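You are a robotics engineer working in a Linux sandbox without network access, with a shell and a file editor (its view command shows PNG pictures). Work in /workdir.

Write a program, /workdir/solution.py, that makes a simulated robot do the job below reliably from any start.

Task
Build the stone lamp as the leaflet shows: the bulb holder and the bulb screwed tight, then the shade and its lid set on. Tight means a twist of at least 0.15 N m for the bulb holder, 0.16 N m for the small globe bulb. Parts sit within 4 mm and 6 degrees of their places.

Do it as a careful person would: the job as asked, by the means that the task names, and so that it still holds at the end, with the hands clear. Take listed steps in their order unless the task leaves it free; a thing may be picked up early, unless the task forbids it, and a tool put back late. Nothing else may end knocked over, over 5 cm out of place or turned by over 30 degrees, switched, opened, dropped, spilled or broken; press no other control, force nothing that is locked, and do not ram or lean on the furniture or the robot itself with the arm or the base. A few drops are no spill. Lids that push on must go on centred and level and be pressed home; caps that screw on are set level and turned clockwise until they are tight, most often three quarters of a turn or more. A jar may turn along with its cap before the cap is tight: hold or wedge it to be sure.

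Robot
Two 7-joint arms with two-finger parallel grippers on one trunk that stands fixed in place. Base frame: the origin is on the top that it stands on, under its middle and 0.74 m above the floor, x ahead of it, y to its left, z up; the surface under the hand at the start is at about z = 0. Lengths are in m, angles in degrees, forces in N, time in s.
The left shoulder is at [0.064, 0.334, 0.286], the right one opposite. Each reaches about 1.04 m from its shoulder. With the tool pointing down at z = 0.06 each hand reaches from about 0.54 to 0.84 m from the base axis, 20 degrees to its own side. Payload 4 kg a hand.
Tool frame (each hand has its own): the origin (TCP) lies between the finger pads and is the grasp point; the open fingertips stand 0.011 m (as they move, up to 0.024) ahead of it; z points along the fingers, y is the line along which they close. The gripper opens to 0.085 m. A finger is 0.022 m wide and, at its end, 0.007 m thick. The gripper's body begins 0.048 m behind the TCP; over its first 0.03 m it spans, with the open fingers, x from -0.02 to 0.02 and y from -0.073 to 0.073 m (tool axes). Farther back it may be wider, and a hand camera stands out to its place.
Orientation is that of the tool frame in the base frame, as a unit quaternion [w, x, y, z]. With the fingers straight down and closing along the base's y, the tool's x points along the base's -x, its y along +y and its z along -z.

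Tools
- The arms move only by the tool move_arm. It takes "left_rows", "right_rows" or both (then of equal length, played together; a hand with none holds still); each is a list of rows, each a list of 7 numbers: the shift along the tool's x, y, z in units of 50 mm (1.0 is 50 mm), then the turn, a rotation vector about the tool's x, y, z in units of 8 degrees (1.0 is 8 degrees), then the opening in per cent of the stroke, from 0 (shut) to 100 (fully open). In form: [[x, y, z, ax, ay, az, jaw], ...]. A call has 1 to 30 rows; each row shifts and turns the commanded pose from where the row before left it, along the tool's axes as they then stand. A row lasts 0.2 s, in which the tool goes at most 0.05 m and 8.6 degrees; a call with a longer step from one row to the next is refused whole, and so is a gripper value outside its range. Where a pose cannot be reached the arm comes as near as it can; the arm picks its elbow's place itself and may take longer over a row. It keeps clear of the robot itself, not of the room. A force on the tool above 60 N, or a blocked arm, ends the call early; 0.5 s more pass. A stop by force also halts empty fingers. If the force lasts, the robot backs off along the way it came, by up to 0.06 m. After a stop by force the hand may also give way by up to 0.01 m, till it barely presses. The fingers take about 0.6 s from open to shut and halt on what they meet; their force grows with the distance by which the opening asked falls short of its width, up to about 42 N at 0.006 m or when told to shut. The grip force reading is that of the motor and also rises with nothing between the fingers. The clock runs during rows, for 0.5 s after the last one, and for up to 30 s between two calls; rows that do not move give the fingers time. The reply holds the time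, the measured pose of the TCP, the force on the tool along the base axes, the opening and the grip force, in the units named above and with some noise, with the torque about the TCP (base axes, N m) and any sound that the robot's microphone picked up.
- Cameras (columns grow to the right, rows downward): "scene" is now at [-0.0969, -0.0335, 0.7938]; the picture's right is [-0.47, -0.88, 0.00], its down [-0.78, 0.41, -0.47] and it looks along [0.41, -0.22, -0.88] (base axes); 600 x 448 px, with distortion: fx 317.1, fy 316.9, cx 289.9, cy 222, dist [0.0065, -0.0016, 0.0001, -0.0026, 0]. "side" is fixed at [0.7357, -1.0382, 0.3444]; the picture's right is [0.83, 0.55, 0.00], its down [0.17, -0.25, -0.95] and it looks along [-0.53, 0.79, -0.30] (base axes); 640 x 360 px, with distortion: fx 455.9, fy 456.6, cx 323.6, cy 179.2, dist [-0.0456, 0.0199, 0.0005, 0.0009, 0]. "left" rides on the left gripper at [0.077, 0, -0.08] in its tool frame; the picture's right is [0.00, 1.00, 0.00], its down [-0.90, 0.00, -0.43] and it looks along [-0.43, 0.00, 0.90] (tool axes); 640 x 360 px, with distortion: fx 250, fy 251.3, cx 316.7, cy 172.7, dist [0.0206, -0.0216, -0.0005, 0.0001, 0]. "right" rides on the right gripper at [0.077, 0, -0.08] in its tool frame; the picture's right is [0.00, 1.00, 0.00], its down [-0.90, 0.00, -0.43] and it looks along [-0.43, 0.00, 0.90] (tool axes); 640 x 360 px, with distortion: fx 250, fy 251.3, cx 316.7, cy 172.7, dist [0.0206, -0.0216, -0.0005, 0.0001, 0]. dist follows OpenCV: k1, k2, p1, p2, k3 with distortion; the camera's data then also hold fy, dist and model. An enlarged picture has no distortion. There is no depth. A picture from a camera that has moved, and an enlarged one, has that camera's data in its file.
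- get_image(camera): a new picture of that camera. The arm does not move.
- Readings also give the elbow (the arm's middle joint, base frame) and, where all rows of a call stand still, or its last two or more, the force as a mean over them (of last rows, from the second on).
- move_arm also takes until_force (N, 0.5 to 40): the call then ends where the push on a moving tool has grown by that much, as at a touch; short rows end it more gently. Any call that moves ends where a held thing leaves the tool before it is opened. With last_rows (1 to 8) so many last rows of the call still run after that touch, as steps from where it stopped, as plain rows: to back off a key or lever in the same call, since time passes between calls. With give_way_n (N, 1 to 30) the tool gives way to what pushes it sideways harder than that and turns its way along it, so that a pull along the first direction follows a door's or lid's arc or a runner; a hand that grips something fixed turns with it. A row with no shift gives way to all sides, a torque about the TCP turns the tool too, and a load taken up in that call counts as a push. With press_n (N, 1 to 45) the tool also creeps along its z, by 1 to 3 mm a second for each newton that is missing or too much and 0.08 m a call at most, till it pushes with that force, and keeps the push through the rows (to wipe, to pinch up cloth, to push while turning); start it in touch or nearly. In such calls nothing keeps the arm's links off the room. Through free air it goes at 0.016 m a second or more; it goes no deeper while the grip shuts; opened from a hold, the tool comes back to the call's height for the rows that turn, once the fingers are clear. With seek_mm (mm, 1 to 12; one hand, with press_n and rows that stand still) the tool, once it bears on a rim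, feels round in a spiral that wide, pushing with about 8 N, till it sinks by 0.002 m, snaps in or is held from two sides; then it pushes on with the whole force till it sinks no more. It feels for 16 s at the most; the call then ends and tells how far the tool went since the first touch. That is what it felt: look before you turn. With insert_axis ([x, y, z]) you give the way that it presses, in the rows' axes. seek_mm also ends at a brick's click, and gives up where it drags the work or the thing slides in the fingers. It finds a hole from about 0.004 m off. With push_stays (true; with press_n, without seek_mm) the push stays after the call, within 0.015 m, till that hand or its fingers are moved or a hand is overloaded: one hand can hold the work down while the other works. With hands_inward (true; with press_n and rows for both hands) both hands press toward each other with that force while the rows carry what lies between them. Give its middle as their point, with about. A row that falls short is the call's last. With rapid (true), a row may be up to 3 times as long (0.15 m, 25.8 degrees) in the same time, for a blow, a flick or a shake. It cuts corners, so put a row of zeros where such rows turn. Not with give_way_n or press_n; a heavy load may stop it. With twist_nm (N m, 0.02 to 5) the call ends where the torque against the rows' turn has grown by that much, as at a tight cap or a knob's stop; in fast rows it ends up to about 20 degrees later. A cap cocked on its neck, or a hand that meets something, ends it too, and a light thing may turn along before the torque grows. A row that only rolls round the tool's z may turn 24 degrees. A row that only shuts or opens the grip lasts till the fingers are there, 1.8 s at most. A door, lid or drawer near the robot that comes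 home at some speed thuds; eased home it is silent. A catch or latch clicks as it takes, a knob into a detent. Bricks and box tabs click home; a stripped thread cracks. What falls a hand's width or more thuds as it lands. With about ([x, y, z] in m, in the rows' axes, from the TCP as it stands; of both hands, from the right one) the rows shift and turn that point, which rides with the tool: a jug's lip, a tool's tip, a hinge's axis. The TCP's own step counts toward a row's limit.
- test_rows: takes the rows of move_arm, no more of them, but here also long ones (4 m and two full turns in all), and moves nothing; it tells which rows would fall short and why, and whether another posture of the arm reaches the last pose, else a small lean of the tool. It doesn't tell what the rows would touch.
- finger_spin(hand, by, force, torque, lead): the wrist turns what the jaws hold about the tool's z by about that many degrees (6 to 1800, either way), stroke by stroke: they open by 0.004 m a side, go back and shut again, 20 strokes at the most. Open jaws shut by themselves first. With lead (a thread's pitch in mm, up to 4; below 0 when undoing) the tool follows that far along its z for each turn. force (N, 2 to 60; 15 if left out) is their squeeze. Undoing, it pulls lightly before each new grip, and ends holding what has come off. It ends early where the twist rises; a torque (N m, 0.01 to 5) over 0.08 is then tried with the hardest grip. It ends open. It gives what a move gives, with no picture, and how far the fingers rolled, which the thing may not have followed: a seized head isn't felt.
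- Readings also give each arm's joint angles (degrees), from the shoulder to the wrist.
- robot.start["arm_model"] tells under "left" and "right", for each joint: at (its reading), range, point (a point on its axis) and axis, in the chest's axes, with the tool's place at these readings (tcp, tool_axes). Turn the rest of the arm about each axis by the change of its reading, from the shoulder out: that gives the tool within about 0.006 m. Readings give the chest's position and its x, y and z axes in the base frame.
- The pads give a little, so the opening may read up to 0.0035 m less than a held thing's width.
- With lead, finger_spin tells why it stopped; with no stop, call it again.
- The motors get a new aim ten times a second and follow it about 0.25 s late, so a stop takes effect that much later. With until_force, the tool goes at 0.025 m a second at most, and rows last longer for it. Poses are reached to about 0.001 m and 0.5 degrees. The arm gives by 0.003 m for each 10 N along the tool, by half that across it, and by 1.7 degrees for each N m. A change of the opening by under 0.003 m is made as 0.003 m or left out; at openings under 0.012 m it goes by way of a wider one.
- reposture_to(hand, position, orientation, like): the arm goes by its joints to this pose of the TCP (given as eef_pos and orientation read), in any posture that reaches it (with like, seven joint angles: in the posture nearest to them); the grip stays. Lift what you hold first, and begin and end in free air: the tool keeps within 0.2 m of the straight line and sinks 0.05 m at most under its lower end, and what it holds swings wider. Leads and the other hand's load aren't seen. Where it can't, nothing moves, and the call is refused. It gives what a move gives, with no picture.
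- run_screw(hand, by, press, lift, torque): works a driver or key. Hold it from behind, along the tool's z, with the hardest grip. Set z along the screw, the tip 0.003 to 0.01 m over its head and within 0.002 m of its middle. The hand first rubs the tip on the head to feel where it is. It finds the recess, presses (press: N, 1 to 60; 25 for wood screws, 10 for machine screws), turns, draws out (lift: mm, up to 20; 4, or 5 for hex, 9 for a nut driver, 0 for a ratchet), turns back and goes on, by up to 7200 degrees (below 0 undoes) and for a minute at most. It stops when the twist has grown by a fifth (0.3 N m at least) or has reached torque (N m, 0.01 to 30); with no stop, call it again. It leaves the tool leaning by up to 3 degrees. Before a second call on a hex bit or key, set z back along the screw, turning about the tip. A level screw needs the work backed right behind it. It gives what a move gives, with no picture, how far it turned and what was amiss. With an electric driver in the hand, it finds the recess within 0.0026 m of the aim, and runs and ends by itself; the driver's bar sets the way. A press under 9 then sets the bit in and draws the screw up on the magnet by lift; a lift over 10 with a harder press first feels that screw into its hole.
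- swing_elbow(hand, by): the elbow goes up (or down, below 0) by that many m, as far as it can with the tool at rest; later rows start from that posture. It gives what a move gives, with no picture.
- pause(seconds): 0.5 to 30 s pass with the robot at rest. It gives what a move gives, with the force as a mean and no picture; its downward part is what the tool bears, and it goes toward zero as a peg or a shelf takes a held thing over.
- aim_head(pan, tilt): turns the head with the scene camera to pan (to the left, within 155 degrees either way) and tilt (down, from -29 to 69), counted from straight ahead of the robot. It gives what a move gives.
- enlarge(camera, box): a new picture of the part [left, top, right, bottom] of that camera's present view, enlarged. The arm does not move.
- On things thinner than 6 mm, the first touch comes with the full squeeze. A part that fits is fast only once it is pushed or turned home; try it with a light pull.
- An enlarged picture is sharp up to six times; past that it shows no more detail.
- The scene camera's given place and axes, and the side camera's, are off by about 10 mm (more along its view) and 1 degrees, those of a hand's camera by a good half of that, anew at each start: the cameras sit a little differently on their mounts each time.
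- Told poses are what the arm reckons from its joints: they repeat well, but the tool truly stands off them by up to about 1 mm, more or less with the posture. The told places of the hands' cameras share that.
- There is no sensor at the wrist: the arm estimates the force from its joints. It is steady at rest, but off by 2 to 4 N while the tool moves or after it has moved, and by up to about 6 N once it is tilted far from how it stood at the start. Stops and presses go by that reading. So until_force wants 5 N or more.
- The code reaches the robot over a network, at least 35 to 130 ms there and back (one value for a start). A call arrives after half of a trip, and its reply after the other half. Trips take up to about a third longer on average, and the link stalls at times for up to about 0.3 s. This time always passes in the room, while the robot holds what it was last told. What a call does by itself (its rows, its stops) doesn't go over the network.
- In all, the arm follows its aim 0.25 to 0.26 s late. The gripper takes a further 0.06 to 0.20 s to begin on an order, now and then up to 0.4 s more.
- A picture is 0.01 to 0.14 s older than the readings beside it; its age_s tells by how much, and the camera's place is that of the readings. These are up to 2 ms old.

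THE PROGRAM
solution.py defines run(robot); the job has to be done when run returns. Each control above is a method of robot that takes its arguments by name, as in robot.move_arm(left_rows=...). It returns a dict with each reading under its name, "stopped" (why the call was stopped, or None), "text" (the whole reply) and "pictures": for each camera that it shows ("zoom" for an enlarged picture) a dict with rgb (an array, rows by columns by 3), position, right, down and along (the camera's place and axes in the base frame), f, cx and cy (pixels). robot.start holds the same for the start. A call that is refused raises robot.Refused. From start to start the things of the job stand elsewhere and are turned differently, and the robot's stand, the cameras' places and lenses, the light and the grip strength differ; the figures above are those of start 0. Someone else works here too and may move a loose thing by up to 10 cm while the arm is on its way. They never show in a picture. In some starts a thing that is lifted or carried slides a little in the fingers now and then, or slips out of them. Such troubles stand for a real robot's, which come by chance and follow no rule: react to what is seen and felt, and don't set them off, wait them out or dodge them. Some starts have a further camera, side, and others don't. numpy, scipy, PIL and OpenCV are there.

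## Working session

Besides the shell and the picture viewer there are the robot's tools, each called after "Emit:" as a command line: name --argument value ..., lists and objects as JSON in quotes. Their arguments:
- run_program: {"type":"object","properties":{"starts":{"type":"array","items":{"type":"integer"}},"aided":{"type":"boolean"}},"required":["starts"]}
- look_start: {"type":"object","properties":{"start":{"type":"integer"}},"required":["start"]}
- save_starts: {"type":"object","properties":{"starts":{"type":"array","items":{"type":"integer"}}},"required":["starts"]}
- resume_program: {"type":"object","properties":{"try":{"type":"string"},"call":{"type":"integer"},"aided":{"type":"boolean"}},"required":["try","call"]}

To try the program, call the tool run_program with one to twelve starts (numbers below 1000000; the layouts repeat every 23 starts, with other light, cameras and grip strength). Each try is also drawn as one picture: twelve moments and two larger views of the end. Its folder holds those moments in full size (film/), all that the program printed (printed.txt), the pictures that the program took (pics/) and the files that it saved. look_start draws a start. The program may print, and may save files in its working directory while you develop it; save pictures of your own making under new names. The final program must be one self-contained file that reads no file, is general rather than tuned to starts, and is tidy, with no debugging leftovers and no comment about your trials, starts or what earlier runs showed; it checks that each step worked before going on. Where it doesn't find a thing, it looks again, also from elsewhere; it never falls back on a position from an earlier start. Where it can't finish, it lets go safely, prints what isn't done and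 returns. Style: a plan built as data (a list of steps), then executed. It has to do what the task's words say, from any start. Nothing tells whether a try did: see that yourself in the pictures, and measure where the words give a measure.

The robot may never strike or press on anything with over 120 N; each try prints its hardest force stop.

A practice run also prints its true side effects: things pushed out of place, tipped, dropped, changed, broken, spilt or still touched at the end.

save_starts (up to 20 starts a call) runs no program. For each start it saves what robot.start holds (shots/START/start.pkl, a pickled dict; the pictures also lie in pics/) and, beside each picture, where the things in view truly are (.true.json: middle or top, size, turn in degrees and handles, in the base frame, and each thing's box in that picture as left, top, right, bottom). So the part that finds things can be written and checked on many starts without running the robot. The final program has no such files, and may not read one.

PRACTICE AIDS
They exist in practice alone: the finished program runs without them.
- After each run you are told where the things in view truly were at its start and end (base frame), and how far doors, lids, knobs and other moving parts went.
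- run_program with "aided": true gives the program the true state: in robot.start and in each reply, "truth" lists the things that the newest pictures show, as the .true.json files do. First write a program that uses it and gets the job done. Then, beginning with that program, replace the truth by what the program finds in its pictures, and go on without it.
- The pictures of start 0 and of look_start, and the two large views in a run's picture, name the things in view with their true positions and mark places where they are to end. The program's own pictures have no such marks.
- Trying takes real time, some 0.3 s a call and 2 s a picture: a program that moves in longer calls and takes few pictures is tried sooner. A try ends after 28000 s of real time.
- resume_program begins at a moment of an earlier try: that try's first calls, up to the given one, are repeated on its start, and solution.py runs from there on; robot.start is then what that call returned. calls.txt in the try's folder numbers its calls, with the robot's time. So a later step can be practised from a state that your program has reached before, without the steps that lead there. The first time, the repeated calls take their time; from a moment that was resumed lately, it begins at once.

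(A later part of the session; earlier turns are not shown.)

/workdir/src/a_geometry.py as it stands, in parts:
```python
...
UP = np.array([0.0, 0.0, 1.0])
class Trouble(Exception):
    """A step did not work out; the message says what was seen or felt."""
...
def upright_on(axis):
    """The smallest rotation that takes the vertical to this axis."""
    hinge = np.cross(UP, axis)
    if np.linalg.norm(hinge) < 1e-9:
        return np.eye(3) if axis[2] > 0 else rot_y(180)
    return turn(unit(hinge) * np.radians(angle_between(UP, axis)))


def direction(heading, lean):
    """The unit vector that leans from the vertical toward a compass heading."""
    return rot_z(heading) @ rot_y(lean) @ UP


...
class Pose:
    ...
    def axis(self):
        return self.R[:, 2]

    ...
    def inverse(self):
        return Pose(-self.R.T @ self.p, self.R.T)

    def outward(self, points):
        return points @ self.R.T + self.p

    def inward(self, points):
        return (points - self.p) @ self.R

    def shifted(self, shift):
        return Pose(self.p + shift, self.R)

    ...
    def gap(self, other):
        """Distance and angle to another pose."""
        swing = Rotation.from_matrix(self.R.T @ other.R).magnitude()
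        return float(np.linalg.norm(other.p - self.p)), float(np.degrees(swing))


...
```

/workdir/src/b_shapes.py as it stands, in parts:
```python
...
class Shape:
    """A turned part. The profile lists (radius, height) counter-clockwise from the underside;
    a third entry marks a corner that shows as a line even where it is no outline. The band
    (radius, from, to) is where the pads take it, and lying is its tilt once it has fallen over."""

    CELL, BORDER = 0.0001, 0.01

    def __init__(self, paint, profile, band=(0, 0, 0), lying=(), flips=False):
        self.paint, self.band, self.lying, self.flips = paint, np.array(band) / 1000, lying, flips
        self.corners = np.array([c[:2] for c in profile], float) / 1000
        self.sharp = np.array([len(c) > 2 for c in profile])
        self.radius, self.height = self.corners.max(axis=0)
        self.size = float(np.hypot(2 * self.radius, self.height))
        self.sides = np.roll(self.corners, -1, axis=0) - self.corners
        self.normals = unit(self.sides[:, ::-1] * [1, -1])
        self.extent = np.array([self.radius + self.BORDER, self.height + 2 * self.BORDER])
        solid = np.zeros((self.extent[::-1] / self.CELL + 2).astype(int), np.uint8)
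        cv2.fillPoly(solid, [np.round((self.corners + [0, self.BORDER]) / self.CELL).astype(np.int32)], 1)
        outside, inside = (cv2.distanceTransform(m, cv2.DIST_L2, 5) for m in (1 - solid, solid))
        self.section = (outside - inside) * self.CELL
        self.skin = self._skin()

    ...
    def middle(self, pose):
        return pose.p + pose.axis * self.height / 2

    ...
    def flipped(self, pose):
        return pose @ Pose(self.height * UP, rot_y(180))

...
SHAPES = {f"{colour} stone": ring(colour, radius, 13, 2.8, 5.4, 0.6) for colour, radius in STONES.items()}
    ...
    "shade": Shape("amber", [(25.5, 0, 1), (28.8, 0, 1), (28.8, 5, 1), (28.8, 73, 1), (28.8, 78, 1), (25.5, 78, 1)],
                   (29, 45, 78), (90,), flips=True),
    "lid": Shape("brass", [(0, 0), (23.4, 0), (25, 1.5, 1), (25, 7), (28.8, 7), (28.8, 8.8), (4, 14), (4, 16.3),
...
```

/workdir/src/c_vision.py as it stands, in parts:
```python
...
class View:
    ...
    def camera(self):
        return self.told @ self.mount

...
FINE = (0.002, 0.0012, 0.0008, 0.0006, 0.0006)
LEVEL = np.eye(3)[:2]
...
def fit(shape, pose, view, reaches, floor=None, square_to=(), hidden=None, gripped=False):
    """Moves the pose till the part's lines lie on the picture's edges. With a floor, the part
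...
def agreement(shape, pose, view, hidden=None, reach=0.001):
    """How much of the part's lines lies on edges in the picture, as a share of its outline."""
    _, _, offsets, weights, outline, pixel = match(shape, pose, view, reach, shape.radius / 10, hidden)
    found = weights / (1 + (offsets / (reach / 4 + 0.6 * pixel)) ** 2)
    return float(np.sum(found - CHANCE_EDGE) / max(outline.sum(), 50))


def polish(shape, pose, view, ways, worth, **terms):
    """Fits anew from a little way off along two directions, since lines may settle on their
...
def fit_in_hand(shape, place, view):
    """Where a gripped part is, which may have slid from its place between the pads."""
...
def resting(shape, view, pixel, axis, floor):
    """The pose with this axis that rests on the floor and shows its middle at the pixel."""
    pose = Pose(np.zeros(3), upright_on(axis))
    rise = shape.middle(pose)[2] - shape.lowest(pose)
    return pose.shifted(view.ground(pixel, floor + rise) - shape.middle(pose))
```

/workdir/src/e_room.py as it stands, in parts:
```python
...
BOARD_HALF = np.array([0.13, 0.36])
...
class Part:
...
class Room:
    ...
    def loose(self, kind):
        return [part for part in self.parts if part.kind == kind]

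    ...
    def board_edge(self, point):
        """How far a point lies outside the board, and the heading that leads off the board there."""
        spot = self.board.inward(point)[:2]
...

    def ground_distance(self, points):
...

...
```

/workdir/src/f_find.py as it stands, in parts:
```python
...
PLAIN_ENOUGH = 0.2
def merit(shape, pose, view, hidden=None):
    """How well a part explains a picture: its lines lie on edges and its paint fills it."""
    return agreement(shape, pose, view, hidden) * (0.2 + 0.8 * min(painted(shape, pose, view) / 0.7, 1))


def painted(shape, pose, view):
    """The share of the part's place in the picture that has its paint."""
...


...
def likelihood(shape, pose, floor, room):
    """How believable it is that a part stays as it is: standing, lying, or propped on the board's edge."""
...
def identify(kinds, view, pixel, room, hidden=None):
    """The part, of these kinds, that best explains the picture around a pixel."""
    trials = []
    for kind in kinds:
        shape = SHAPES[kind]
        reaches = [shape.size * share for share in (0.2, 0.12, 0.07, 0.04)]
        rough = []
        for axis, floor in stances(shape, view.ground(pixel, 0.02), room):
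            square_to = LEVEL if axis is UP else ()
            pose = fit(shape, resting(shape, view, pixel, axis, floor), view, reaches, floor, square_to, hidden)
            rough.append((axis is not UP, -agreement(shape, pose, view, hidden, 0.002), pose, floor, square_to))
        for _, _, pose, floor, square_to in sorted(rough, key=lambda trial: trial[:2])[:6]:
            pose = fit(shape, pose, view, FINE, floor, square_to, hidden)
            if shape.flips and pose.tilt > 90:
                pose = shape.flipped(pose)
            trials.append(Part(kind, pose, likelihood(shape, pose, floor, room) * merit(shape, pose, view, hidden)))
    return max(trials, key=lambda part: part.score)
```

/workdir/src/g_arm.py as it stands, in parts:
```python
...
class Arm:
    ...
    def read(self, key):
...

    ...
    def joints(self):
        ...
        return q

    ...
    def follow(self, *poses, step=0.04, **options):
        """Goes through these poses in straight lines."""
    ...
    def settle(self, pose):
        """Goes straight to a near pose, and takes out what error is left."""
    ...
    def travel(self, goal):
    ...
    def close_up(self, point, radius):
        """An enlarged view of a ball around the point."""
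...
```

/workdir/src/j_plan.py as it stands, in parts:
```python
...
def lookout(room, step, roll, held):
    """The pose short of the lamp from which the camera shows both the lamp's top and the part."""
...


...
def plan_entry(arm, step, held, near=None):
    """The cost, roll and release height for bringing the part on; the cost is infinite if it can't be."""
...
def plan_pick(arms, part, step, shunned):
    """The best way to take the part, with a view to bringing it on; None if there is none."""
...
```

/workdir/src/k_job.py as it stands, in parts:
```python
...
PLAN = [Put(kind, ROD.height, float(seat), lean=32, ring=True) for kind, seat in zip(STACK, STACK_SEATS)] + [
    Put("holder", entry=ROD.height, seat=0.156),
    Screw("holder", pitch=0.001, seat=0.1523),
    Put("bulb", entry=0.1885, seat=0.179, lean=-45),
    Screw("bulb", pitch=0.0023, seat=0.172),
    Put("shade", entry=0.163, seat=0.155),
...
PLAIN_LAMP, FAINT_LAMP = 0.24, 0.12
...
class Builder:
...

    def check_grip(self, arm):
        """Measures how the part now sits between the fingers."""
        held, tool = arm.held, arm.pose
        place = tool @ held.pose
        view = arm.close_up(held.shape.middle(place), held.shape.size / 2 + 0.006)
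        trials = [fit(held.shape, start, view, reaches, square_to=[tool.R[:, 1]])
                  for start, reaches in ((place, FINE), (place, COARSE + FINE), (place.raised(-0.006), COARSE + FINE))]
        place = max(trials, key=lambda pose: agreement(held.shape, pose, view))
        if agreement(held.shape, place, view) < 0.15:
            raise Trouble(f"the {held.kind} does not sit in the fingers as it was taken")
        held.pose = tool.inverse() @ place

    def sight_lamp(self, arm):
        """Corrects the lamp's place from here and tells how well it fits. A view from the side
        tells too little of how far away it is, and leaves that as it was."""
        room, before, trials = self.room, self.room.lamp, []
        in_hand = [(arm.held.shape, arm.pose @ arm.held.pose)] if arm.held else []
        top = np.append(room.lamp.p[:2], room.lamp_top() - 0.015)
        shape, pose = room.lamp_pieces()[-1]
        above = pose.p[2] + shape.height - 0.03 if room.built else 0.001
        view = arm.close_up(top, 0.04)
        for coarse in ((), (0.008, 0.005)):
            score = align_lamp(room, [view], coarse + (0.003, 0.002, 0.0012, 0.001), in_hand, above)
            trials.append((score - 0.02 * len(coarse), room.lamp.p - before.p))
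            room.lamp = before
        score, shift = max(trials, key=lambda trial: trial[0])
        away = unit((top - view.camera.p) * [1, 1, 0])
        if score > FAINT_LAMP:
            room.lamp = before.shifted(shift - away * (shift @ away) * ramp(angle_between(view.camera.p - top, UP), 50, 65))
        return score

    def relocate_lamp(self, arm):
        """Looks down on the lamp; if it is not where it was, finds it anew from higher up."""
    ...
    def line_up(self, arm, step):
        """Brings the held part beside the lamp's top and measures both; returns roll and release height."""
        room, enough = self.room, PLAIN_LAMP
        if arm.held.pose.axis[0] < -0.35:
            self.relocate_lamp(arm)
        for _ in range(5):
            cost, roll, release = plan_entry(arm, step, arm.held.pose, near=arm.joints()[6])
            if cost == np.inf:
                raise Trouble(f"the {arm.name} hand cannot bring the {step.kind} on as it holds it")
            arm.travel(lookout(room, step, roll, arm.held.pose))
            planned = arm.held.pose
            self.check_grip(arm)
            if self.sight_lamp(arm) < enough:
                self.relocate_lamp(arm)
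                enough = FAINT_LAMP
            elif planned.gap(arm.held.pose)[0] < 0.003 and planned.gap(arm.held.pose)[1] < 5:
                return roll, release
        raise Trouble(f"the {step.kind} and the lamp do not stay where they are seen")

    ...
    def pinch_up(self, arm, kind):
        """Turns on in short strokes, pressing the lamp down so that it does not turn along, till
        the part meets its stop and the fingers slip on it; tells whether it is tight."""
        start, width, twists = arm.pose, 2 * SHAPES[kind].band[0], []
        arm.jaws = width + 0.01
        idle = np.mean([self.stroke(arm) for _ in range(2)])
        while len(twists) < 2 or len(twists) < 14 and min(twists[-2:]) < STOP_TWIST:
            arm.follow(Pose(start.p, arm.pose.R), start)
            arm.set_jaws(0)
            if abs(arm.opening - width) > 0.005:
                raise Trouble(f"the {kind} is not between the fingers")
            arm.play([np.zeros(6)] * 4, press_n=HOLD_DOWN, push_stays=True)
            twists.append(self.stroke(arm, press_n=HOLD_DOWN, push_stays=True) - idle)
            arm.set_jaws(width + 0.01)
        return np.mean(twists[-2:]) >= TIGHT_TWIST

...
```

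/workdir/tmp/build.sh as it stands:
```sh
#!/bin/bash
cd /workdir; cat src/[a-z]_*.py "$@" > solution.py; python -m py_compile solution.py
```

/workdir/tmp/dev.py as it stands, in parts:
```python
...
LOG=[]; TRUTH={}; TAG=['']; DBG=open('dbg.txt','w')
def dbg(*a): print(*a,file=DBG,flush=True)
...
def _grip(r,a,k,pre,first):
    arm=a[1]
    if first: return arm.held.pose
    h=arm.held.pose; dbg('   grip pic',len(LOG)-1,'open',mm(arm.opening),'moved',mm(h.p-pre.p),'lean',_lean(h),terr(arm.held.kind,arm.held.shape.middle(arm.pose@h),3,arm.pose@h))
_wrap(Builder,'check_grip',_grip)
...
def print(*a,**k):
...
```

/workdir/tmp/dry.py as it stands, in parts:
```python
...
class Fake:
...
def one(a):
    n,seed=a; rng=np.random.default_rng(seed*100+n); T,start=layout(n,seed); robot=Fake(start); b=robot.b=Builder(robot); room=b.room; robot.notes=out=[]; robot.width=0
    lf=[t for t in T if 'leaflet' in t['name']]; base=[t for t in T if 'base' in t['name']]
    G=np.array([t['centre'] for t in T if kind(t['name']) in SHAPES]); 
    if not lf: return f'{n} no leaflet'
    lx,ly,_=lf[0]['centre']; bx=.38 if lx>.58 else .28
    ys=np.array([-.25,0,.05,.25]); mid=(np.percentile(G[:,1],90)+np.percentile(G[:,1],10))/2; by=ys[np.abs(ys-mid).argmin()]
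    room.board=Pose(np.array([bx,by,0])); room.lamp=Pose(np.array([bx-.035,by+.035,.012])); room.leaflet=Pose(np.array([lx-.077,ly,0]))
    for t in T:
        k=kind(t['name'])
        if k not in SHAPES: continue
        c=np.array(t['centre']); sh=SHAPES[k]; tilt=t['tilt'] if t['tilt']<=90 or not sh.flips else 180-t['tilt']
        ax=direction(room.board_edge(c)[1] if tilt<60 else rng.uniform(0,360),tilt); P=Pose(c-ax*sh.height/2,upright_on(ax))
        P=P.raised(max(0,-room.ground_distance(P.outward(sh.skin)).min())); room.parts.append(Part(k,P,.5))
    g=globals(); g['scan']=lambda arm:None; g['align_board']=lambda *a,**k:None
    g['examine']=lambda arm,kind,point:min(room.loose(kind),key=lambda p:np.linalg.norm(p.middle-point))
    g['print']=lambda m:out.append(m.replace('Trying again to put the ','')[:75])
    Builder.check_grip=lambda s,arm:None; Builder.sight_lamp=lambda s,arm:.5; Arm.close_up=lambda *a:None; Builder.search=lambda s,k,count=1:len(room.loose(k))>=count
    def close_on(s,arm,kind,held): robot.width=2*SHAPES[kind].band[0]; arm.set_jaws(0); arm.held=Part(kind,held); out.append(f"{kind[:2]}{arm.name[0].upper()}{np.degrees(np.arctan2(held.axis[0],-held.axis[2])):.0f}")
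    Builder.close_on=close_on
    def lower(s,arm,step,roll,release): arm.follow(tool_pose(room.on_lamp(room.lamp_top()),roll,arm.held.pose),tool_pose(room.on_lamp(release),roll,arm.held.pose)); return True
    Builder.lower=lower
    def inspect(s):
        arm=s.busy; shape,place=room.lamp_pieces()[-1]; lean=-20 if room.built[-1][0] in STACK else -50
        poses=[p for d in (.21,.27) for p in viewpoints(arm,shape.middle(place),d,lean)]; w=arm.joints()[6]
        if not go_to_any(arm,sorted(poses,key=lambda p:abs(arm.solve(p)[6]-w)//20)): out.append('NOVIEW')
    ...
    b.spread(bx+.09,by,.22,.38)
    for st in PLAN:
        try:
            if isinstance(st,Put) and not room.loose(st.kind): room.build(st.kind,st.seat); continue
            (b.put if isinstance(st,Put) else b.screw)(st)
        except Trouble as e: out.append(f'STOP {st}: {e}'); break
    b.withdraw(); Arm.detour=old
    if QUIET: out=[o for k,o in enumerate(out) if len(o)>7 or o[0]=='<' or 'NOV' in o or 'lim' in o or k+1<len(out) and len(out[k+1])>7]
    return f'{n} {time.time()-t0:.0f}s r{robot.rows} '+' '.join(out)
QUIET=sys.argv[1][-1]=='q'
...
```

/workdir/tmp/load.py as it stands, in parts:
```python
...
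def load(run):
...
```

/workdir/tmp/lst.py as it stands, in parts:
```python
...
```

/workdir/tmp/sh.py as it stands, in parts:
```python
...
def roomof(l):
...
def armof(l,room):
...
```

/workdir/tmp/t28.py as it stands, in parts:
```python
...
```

View /workdir/tmp/a.png

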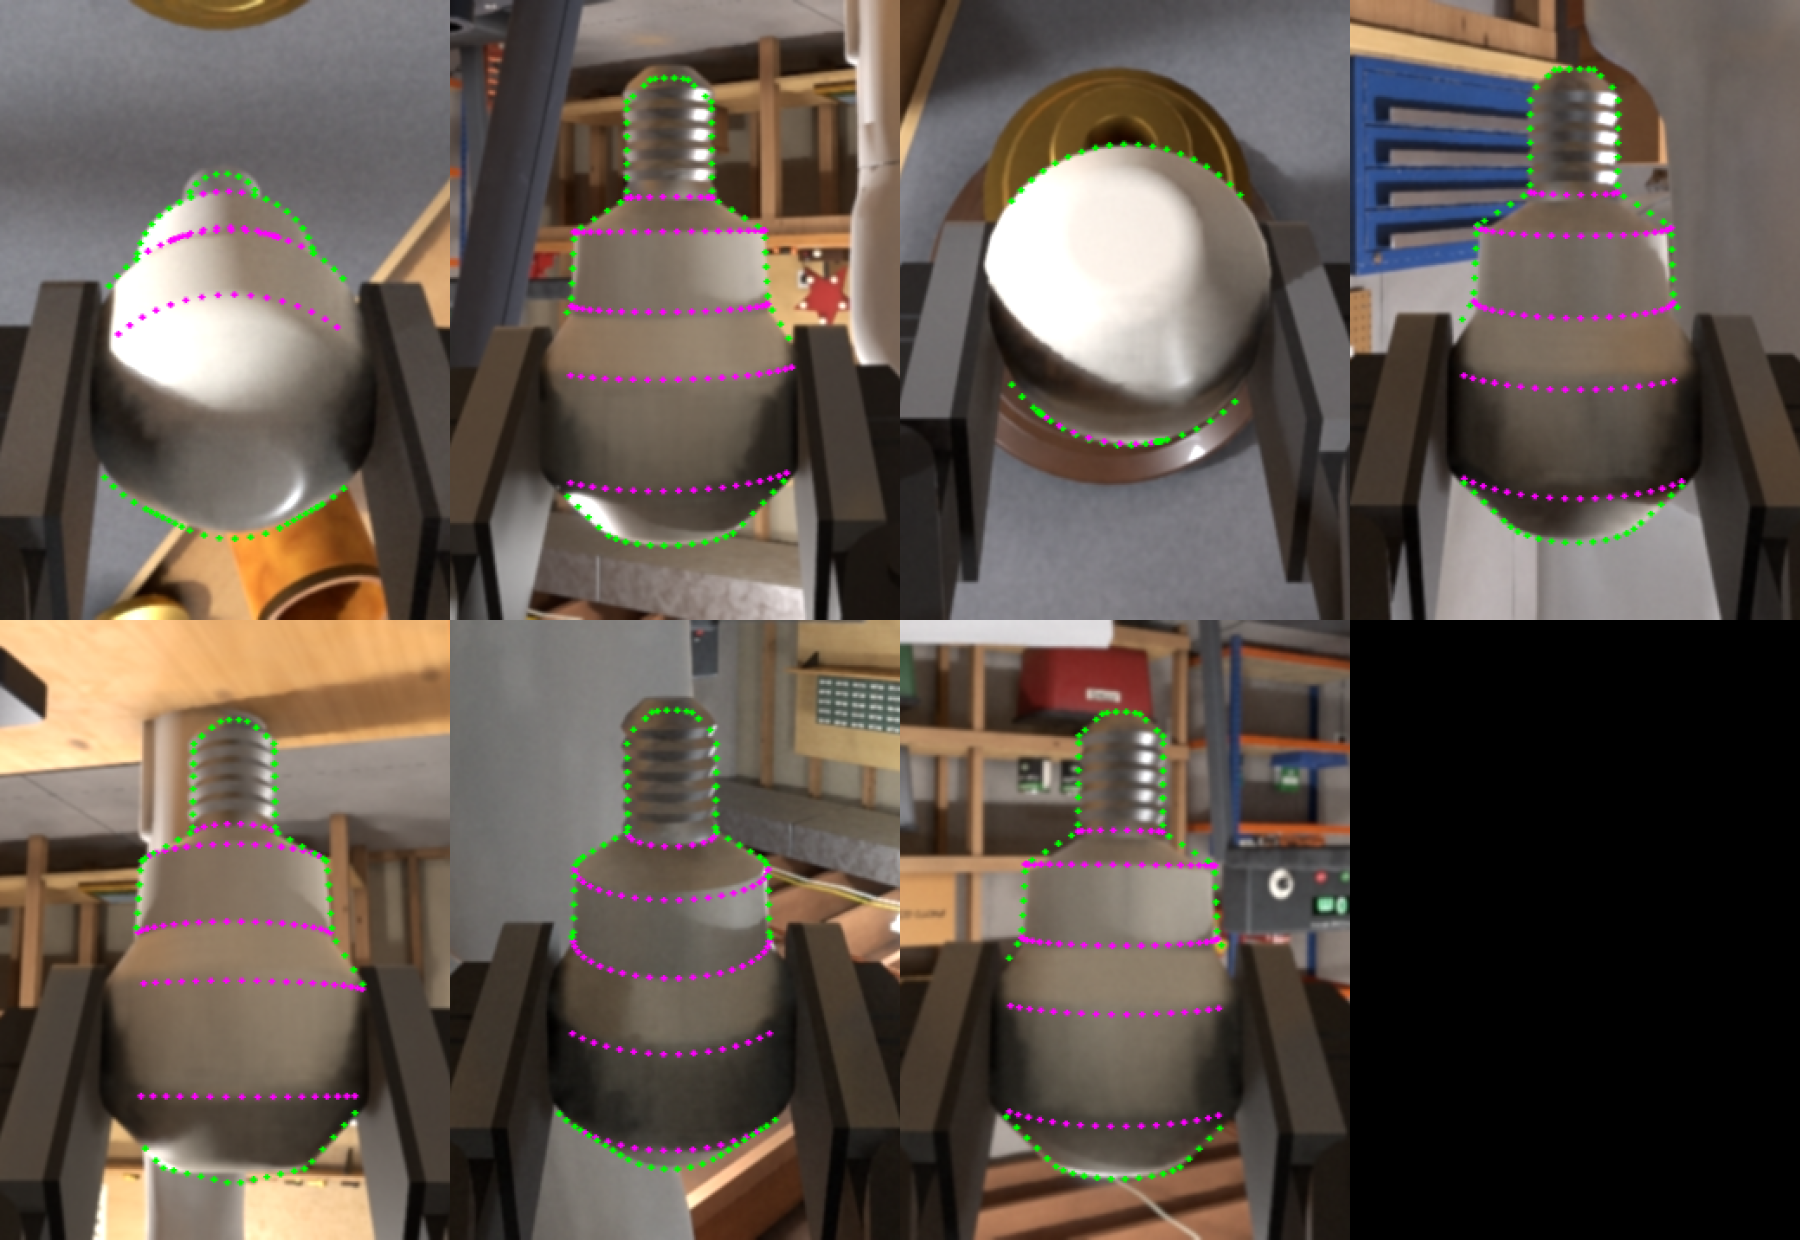

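```bash
cd /workdir && python3 - <<'E'
s=open('tmp/dry.py').read()
s=s.replace("[-.25,0,.05,.25]","[-.25,-.15,0,.05,.15,.25]")
s=s.replace('''        ax=direction(room.board_edge(c)[1] if tilt<60 else rng.uniform(0,360),tilt); P=Pose(c-ax*sh.height/2,upright_on(ax))
''','''        for _ in range(200):
            ax=direction(room.board_edge(c)[1] if tilt<60 else rng.uniform(0,360),tilt); P=Pose(c-ax*sh.height/2,upright_on(ax))
            if tilt<60 or room.ground_distance(P.outward(sh.skin)).min()>-.002: break
''')
s=s.replace("if not lf: return f'{n} no leaflet'\n    lx,ly,_=lf[0]['centre']","lx,ly,_=lf[0]['centre'] if lf else (.53,.1,0)")
s=s.replace("Builder.check_grip=lambda s,arm:None","Builder.check_grip=lambda s,arm:True")
s=s.replace("return f'{n} {time.time()-t0:.0f}s","return f'{n} b{bx},{by} {time.time()-t0:.0f}s")
open('tmp/dry.py','w').write(s)

s=open('src/k_job.py').read()
a=s.index('    def check_grip('); b=s.index('    def sight_lamp(')
s=s[:a]+'''    def check_grip(self, arm):
        """Measures how the part now sits between the fingers; tells whether it was plain to see."""
        held, tool = arm.held, arm.pose
        view = arm.close_up(held.shape.middle(tool @ held.pose), held.shape.size / 2 + 0.008)
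        place = fit_in_hand(held.shape, tool @ held.pose, view)
        plain = agreement(held.shape, place, view) > (0.13 if held.kind == "bulb" else 0.2)
        if plain:
            held.pose = tool.inverse() @ place
        return plain

'''+s[b:]
old=s[s.index('        room, enough = self.room, PLAIN_LAMP\n        if arm.held.pose.axis[0]'):s.index('    def lower(')]
new='''        room, enough, swing = self.room, PLAIN_LAMP, 0
        if arm.held.pose.axis[0] < -0.35:
            self.relocate_lamp(arm)
        for _ in range(6):
            planned = arm.held.pose
            cost, roll, release = plan_entry(arm, step, planned, near=arm.joints()[6] + swing)
            if cost == np.inf:
                raise Trouble(f"the {arm.name} hand cannot bring the {step.kind} on as it holds it")
            arm.travel(lookout(room, step, roll, planned))
            swing = 0 if self.check_grip(arm) else np.copysign(100, -arm.joints()[6])
            if swing:
                continue
            if self.sight_lamp(arm) < enough:
                self.relocate_lamp(arm)
                enough = FAINT_LAMP
            elif planned.gap(arm.held.pose)[0] < 0.003 and planned.gap(arm.held.pose)[1] < 5:
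                return roll, release
        raise Trouble(f"the {step.kind} in the fingers and the lamp are not plain to see")

'''
s=s.replace(old,new)
s=s.replace('''            arm.follow(Pose(start.p, arm.pose.R), start)
''','''            arm.settle(Pose(start.p, arm.pose.R))
            arm.settle(start)
''')
open('src/k_job.py','w').write(s)

s=open('src/f_find.py').read()
old=s[s.index('        for _, _, pose, floor, square_to in sorted(rough'):]
new='''        for _, _, pose, terms in sorted(rough, key=lambda trial: trial[:2])[:6]:
            trials.append((rated(kind, fit(shape, pose, view, FINE, **terms), terms["floor"]), terms))
    part, terms = max(trials, key=lambda trial: trial[0].score)
    if part.score > PLAIN_ENOUGH / 2:
        pose = polish(part.shape, part.pose, view, view.camera.R[:, :2],
                      lambda pose: rated(part.kind, pose, terms["floor"]).score, **terms)
        part = rated(part.kind, pose, terms["floor"])
    return part


'''
s=s.replace(old,new)
s=s.replace('''    trials = []
    for kind in kinds:''','''    def rated(kind, pose, floor):
        shape = SHAPES[kind]
        pose = shape.flipped(pose) if shape.flips and pose.tilt > 90 else pose
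        return Part(kind, pose, likelihood(shape, pose, floor, room) * merit(shape, pose, view, hidden))

    trials = []
    for kind in kinds:''')
s=s.replace('''            square_to = LEVEL if axis is UP else ()
            pose = fit(shape, resting(shape, view, pixel, axis, floor), view, reaches, floor, square_to, hidden)
            rough.append((axis is not UP, -agreement(shape, pose, view, hidden, 0.002), pose, floor, square_to))
''','''            terms = {"floor": floor, "square_to": LEVEL if axis is UP else (), "hidden": hidden}
            pose = fit(shape, resting(shape, view, pixel, axis, floor), view, reaches, **terms)
            rough.append((axis is not UP, -agreement(shape, pose, view, hidden, 0.002), pose, terms))
''')
open('src/f_find.py','w').write(s)
s=open('tmp/dev.py').read()
s=s.replace("dbg('   grip pic',len(LOG)-1,'open'","dbg('   grip pic',len(LOG)-1,'' if r else 'UNCLEAR','open'")
open('tmp/dev.py','w').write(s)
E
tmp/build.sh; python3 tmp/t28.py 2>&1 | head -6; grep -n "held thing left" runs/032*/dbg.txt | cut -c1-220 | head; OMP_NUM_THREADS=1 python3 tmp/dry.py 0q 12 16 19 22
```

```text
180 14 [0.058, 0.058, 0.078] 14 [-2.5  1.2 -0.3] 0.2 0.26 0.57
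183 14 [0.058, 0.058, 0.078] 14 [-2.5  1.1 -0.3] 0.2 0.26 0.58
187 14 [0.058, 0.058, 0.078] 14 [-1.2  0.8 -0.1] 0.32 0.4 0.62
191 14 [0.058, 0.058, 0.078] 12 [-3.4  3.1 -1. ] 0.37 0.41 0.71
492 14 [0.058, 0.058, 0.078] 14 [-2.4  0.3 -0.2] 0.2 0.27 0.57
511 0 [0.058, 0.058, 0.078] 0 [ 1.4 -0.7  0. ] 0.29 0.42 0.43
runs/032_start3/dbg.txt:20:   ! left move_arm [] 226.1 stopped in row 8 (left hand): the held thing left the tool; the comman thud [214.1, 409.4, 268.4] 
runs/032_start3/dbg.txt:95: 0.03 -0.01 0.14 0.21 0.28 0.18   ! left move_arm [] 877.3 stopped in row 2 (left hand): the held thing left the tool; the comman  [245.8, 85.1, 198.4] 
runs/032_start3/dbg.txt:96: 0.34 0.46   ! left move_arm [] 898.3 stopped in row 2 (left hand): the held thing left the tool; the comman  [245.4, 85.7, 198.2] 
runs/032_start6/dbg.txt:45:   ! right move_arm [] 375.3 stopped in row 9 (right hand): the held thing left the tool; the comma thud [357.5, -110.8, 218.1] 
runs/032_start6/dbg.txt:108: 0.11 0.08 0.29 0.14 0.35 0.38 0.44 0.47 0.44 0.43 0.37 0.39 0.43 0.47 0.43   ! left move_arm [] 1045.0 stopped in row 2 (left hand): the held thing left the tool; the comman  [246.0, 34.2, 19
runs/032_start8/dbg.txt:88: 0.05 0.01 0.18 0.34   ! left move_arm [] 827.3 stopped in row 3 (left hand): the held thing left the tool; the comman  [244.1, -217.0, 197.8] 
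runs/032_start8/dbg.txt:89: 0.26   ! left move_arm [] 837.5 stopped in row 2 (left hand): the held thing left the tool; the comman  [244.9, -218.0, 197.8] 
runs/032_start8/dbg.txt:90: 0.36 0.40   ! left move_arm [] 858.9 stopped in row 1 (left hand): the held thing left the tool; the comman  [246.2, -218.4, 198.0] 
runs/032_start8/dbg.txt:91: 0.34 0.39 0.36   ! left move_arm [] 891.5 stopped in row 1 (left hand): the held thing left the tool; the comman  [246.9, -218.4, 198.0] 
runs/032_start8/dbg.txt:92: 0.39 0.30 0.30   ! left move_arm [] 924.9 stopped in row 3 (left hand): the held thing left the tool; the comman  [244.3, -218.2, 197.7] 
12 b0.38,0.15 33s r1451 <4,0s> <3,0s>
16 b0.28,-0.25 27s r800 puL15 spacer on: no hand can get at the spacer. STOP put the spacer on: the spacer is nowhere to be seen
19 b0.28,0.05 31s r1248 <8,0s> <8,0s> hoL0 bulb on: no hand can get at the bulb. STOP put the bulb on: the bulb is nowhere to be seen
22 b0.28,0.15 44s r173 grR32 spacer on: no hand can get at the spacer. STOP put the spacer on: the spacer is nowhere to be seen
```

```bash
cd /workdir && python3 - <<'E'
s=open('src/b_shapes.py').read()
s=s.replace('''(radius, from, to) is where the pads take it, and lying is its tilt once it has fallen over."""''','''(radius, from, to) is where the pads take it, lying is its tilt once it has fallen over, and
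    its paint is to be seen on at least the share fill of it."""''')
s=s.replace('''lying=(), flips=False):
        self.paint, self.band, self.lying, self.flips = paint, np.array(band) / 1000, lying, flips''','''lying=(), flips=False, fill=0.7):
        self.paint, self.band, self.lying, self.flips, self.fill = paint, np.array(band) / 1000, lying, flips, fill''')
s=s.replace("(29, 45, 78), (90,), flips=True)","(29, 45, 78), (90,), flips=True, fill=0.45)")
open('src/b_shapes.py','w').write(s)
s=open('src/f_find.py').read()
s=s.replace("min(painted(shape, pose, view) / 0.7, 1)","min(painted(shape, pose, view) / shape.fill, 1)")
open('src/f_find.py','w').write(s)
s=open('tmp/dry.py').read()
a=s.index("    ys=np.array("); b=s.index("    room.board=Pose")
s=s[:a]+'''    flat=[(np.array(t['centre']),t['foot_top_z'][0]>.006) for t in T if kind(t['name']) in SHAPES and t['tilt'] in(0,180)]
    def cons(bx,by): return sum((np.abs(c[:2]-[bx,by])<BOARD_HALF).all()==on for c,on in flat)-.1*abs(by-np.mean([G[:,1].max(),G[:,1].min()]))-5*(np.hypot(*(G[:,:2]-[bx-.035,by+.035]).T).min()<.07)
    bx,by=max(product([bx] if lf else (.28,.38),[-.25,-.15,-.05,0,.05,.15,.25]),key=lambda a:cons(*a))
    if not lf: lx,ly=bx+.25,by+.23
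'''+s[b:]
open('tmp/dry.py','w').write(s)
E
grep -E "^[0-9]+ spacer" runs/032_start16/dbg.txt | cut -c1-170; python3 tmp/lst.py 22;  OMP_NUM_THREADS=1 python3 tmp/dry.py 0q 19 22
cat > tmp/t35.py <<'E'
exec(open('tmp/sh.py').read().split("if __name__")[0])
L=load('runs/032_start16'); l=[l for l in L if l['tag'].startswith('9 ')][0]; room=roomof(l); arm=armof(l,room); arms=[arm,arm.other]
sp=room.loose('spacer')[0]; print(sp.middle,sp.pose.axis,room.board.p,room.board_edge(sp.middle))
sh=SHAPES['spacer']; step=PLAN[9]
for h in (0,15,30,45,60,75,90):
    o=''
    for gap in (0,.002,.005,.01,.015):
        ax=room.board.R@direction(h,90); P=Pose(np.zeros(3),upright_on(ax)); P=P.shifted(room.board.outward(np.array([.13,-.13,0]))+[0,0,.01095]-sh.middle(P))
        P=P.shifted([gap-(room.board.inward(P.outward(sh.skin))[:,0].min()-.13),0,0]); part=Part('spacer',P); room.parts=[part]
        pk=plan_pick(arms,part,step,[]); o+=' | '+('none' if pk is None else f'{pk.cost:.2f} lean {np.degrees(np.arctan2(pk.held.axis[0],-pk.held.axis[2])):.0f} sl {180-pk.tool.tilt:.0f}')
    print(h,o)
E
OMP_NUM_THREADS=1 python3 tmp/t35.py
```

```text
1 spacer left pic 65 at [373.0, -304.5, 16.5] tilt 0 score 0.59 lean 32.0 slant 32 cost 1.02 slack 34 err [2.0, 0.5, -0.5] tilt 0/0
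3 spacer right pic 79 at [284.7, -546.5, 16.5] tilt 0 score 0.61 lean 32.0 slant 32 cost 1.36 slack 7 err [0.7, 1.5, -0.5] tilt 0/0
5 spacer left pic 92 at [324.0, -406.3, 16.5] tilt 0 score 0.62 lean 32.0 slant 32 cost 1.35 slack 16 err [2.0, 0.7, -0.5] tilt 0/0
7 spacer right pic 102 at [420.3, -382.4, 11.1] tilt 87 score 0.37 lean 45.0 slant 48 cost 1.36 slack 19 err [2.3, 0.6, 0.1] tilt 87/90
9 spacer left pic 114 at [283.8, -418.3, 16.5] tilt 0 score 0.5 lean 15.0 slant 15 cost 0.97 slack 20 err [1.8, 0.7, -0.5] tilt 0/0
== 22 L [0.4035, 0.4912, 0.3426] R [0.3712, 0.0606, 0.3215] [14.9, 58.8] [-0.0001, 0.0001, 0.2858] ['scene', 'right', 'left', 'side']
   shade 0.44,-0.23,0.046 T18; blue 0.27,0.37,0.019; shade lid 0.39,0.01,0.026; spacer 0.37,-0.23,0.005; spacer 0.45,-0.01,0.017; spacer 0.47,0.09,0.017; spacer 0.52,0.01,0.005; spacer 0.54,0.13,0.005 T180; bulb holder 0.28,0.04,0.030; green 0.36,0.36,0.019; lamp base 0.34,0.18,0.092; purple 0.45,0.30,0.019; red 0.36,0.49,0.019; bulb 0.49,-0.11,0.026 T75; white 0.46,0.46,0.019; yellow 0.25,0.51,0.016 T27
19 b0.28,0.15 39s r1651 <6,0s> <7,0s> <8,0s>
22 b0.38,0.15 25s r807 puL32 spacer on: no hand can get at the spacer. STOP put the spacer on: the spacer is nowhere to be seen
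[ 0.2853829 -0.4184905  0.0165   ] [-4.16048995e-07 -1.28173866e-06  1.00000000e+00] [ 0.28211008 -0.24925393  0.        ] (-0.1274366269243786, 0.24017548952941575)
0  | 2.46 lean -90 sl 15 | 2.15 lean -90 sl 15 | 1.22 lean 45 sl 45 | 1.24 lean 45 sl 45 | 1.26 lean 45 sl 45
15  | 2.44 lean 45 sl 47 | 1.39 lean 45 sl 45 | 1.18 lean 45 sl 45 | 1.20 lean 45 sl 45 | 1.21 lean 45 sl 45
30  | 2.34 lean -75 sl 21 | 2.34 lean -75 sl 21 | 2.05 lean -75 sl 21 | 2.00 lean -60 sl 30 | 1.80 lean 75 sl 21
45  | 2.33 lean -75 sl 21 | 2.33 lean -75 sl 21 | 2.05 lean -75 sl 21 | 2.05 lean -75 sl 21 | 1.80 lean -60 sl 30
60  | none | none | 2.04 lean -75 sl 21 | 2.04 lean -75 sl 21 | 1.70 lean -60 sl 30
75  | none | none | none | 2.03 lean -90 sl 15 | 2.02 lean -90 sl 15
90  | none | none | none | 2.01 lean -90 sl 15 | 1.71 lean 60 sl 30
```

```bash
cd /workdir && tmp/build.sh tmp/dev.py
```

```text
(no output)
```

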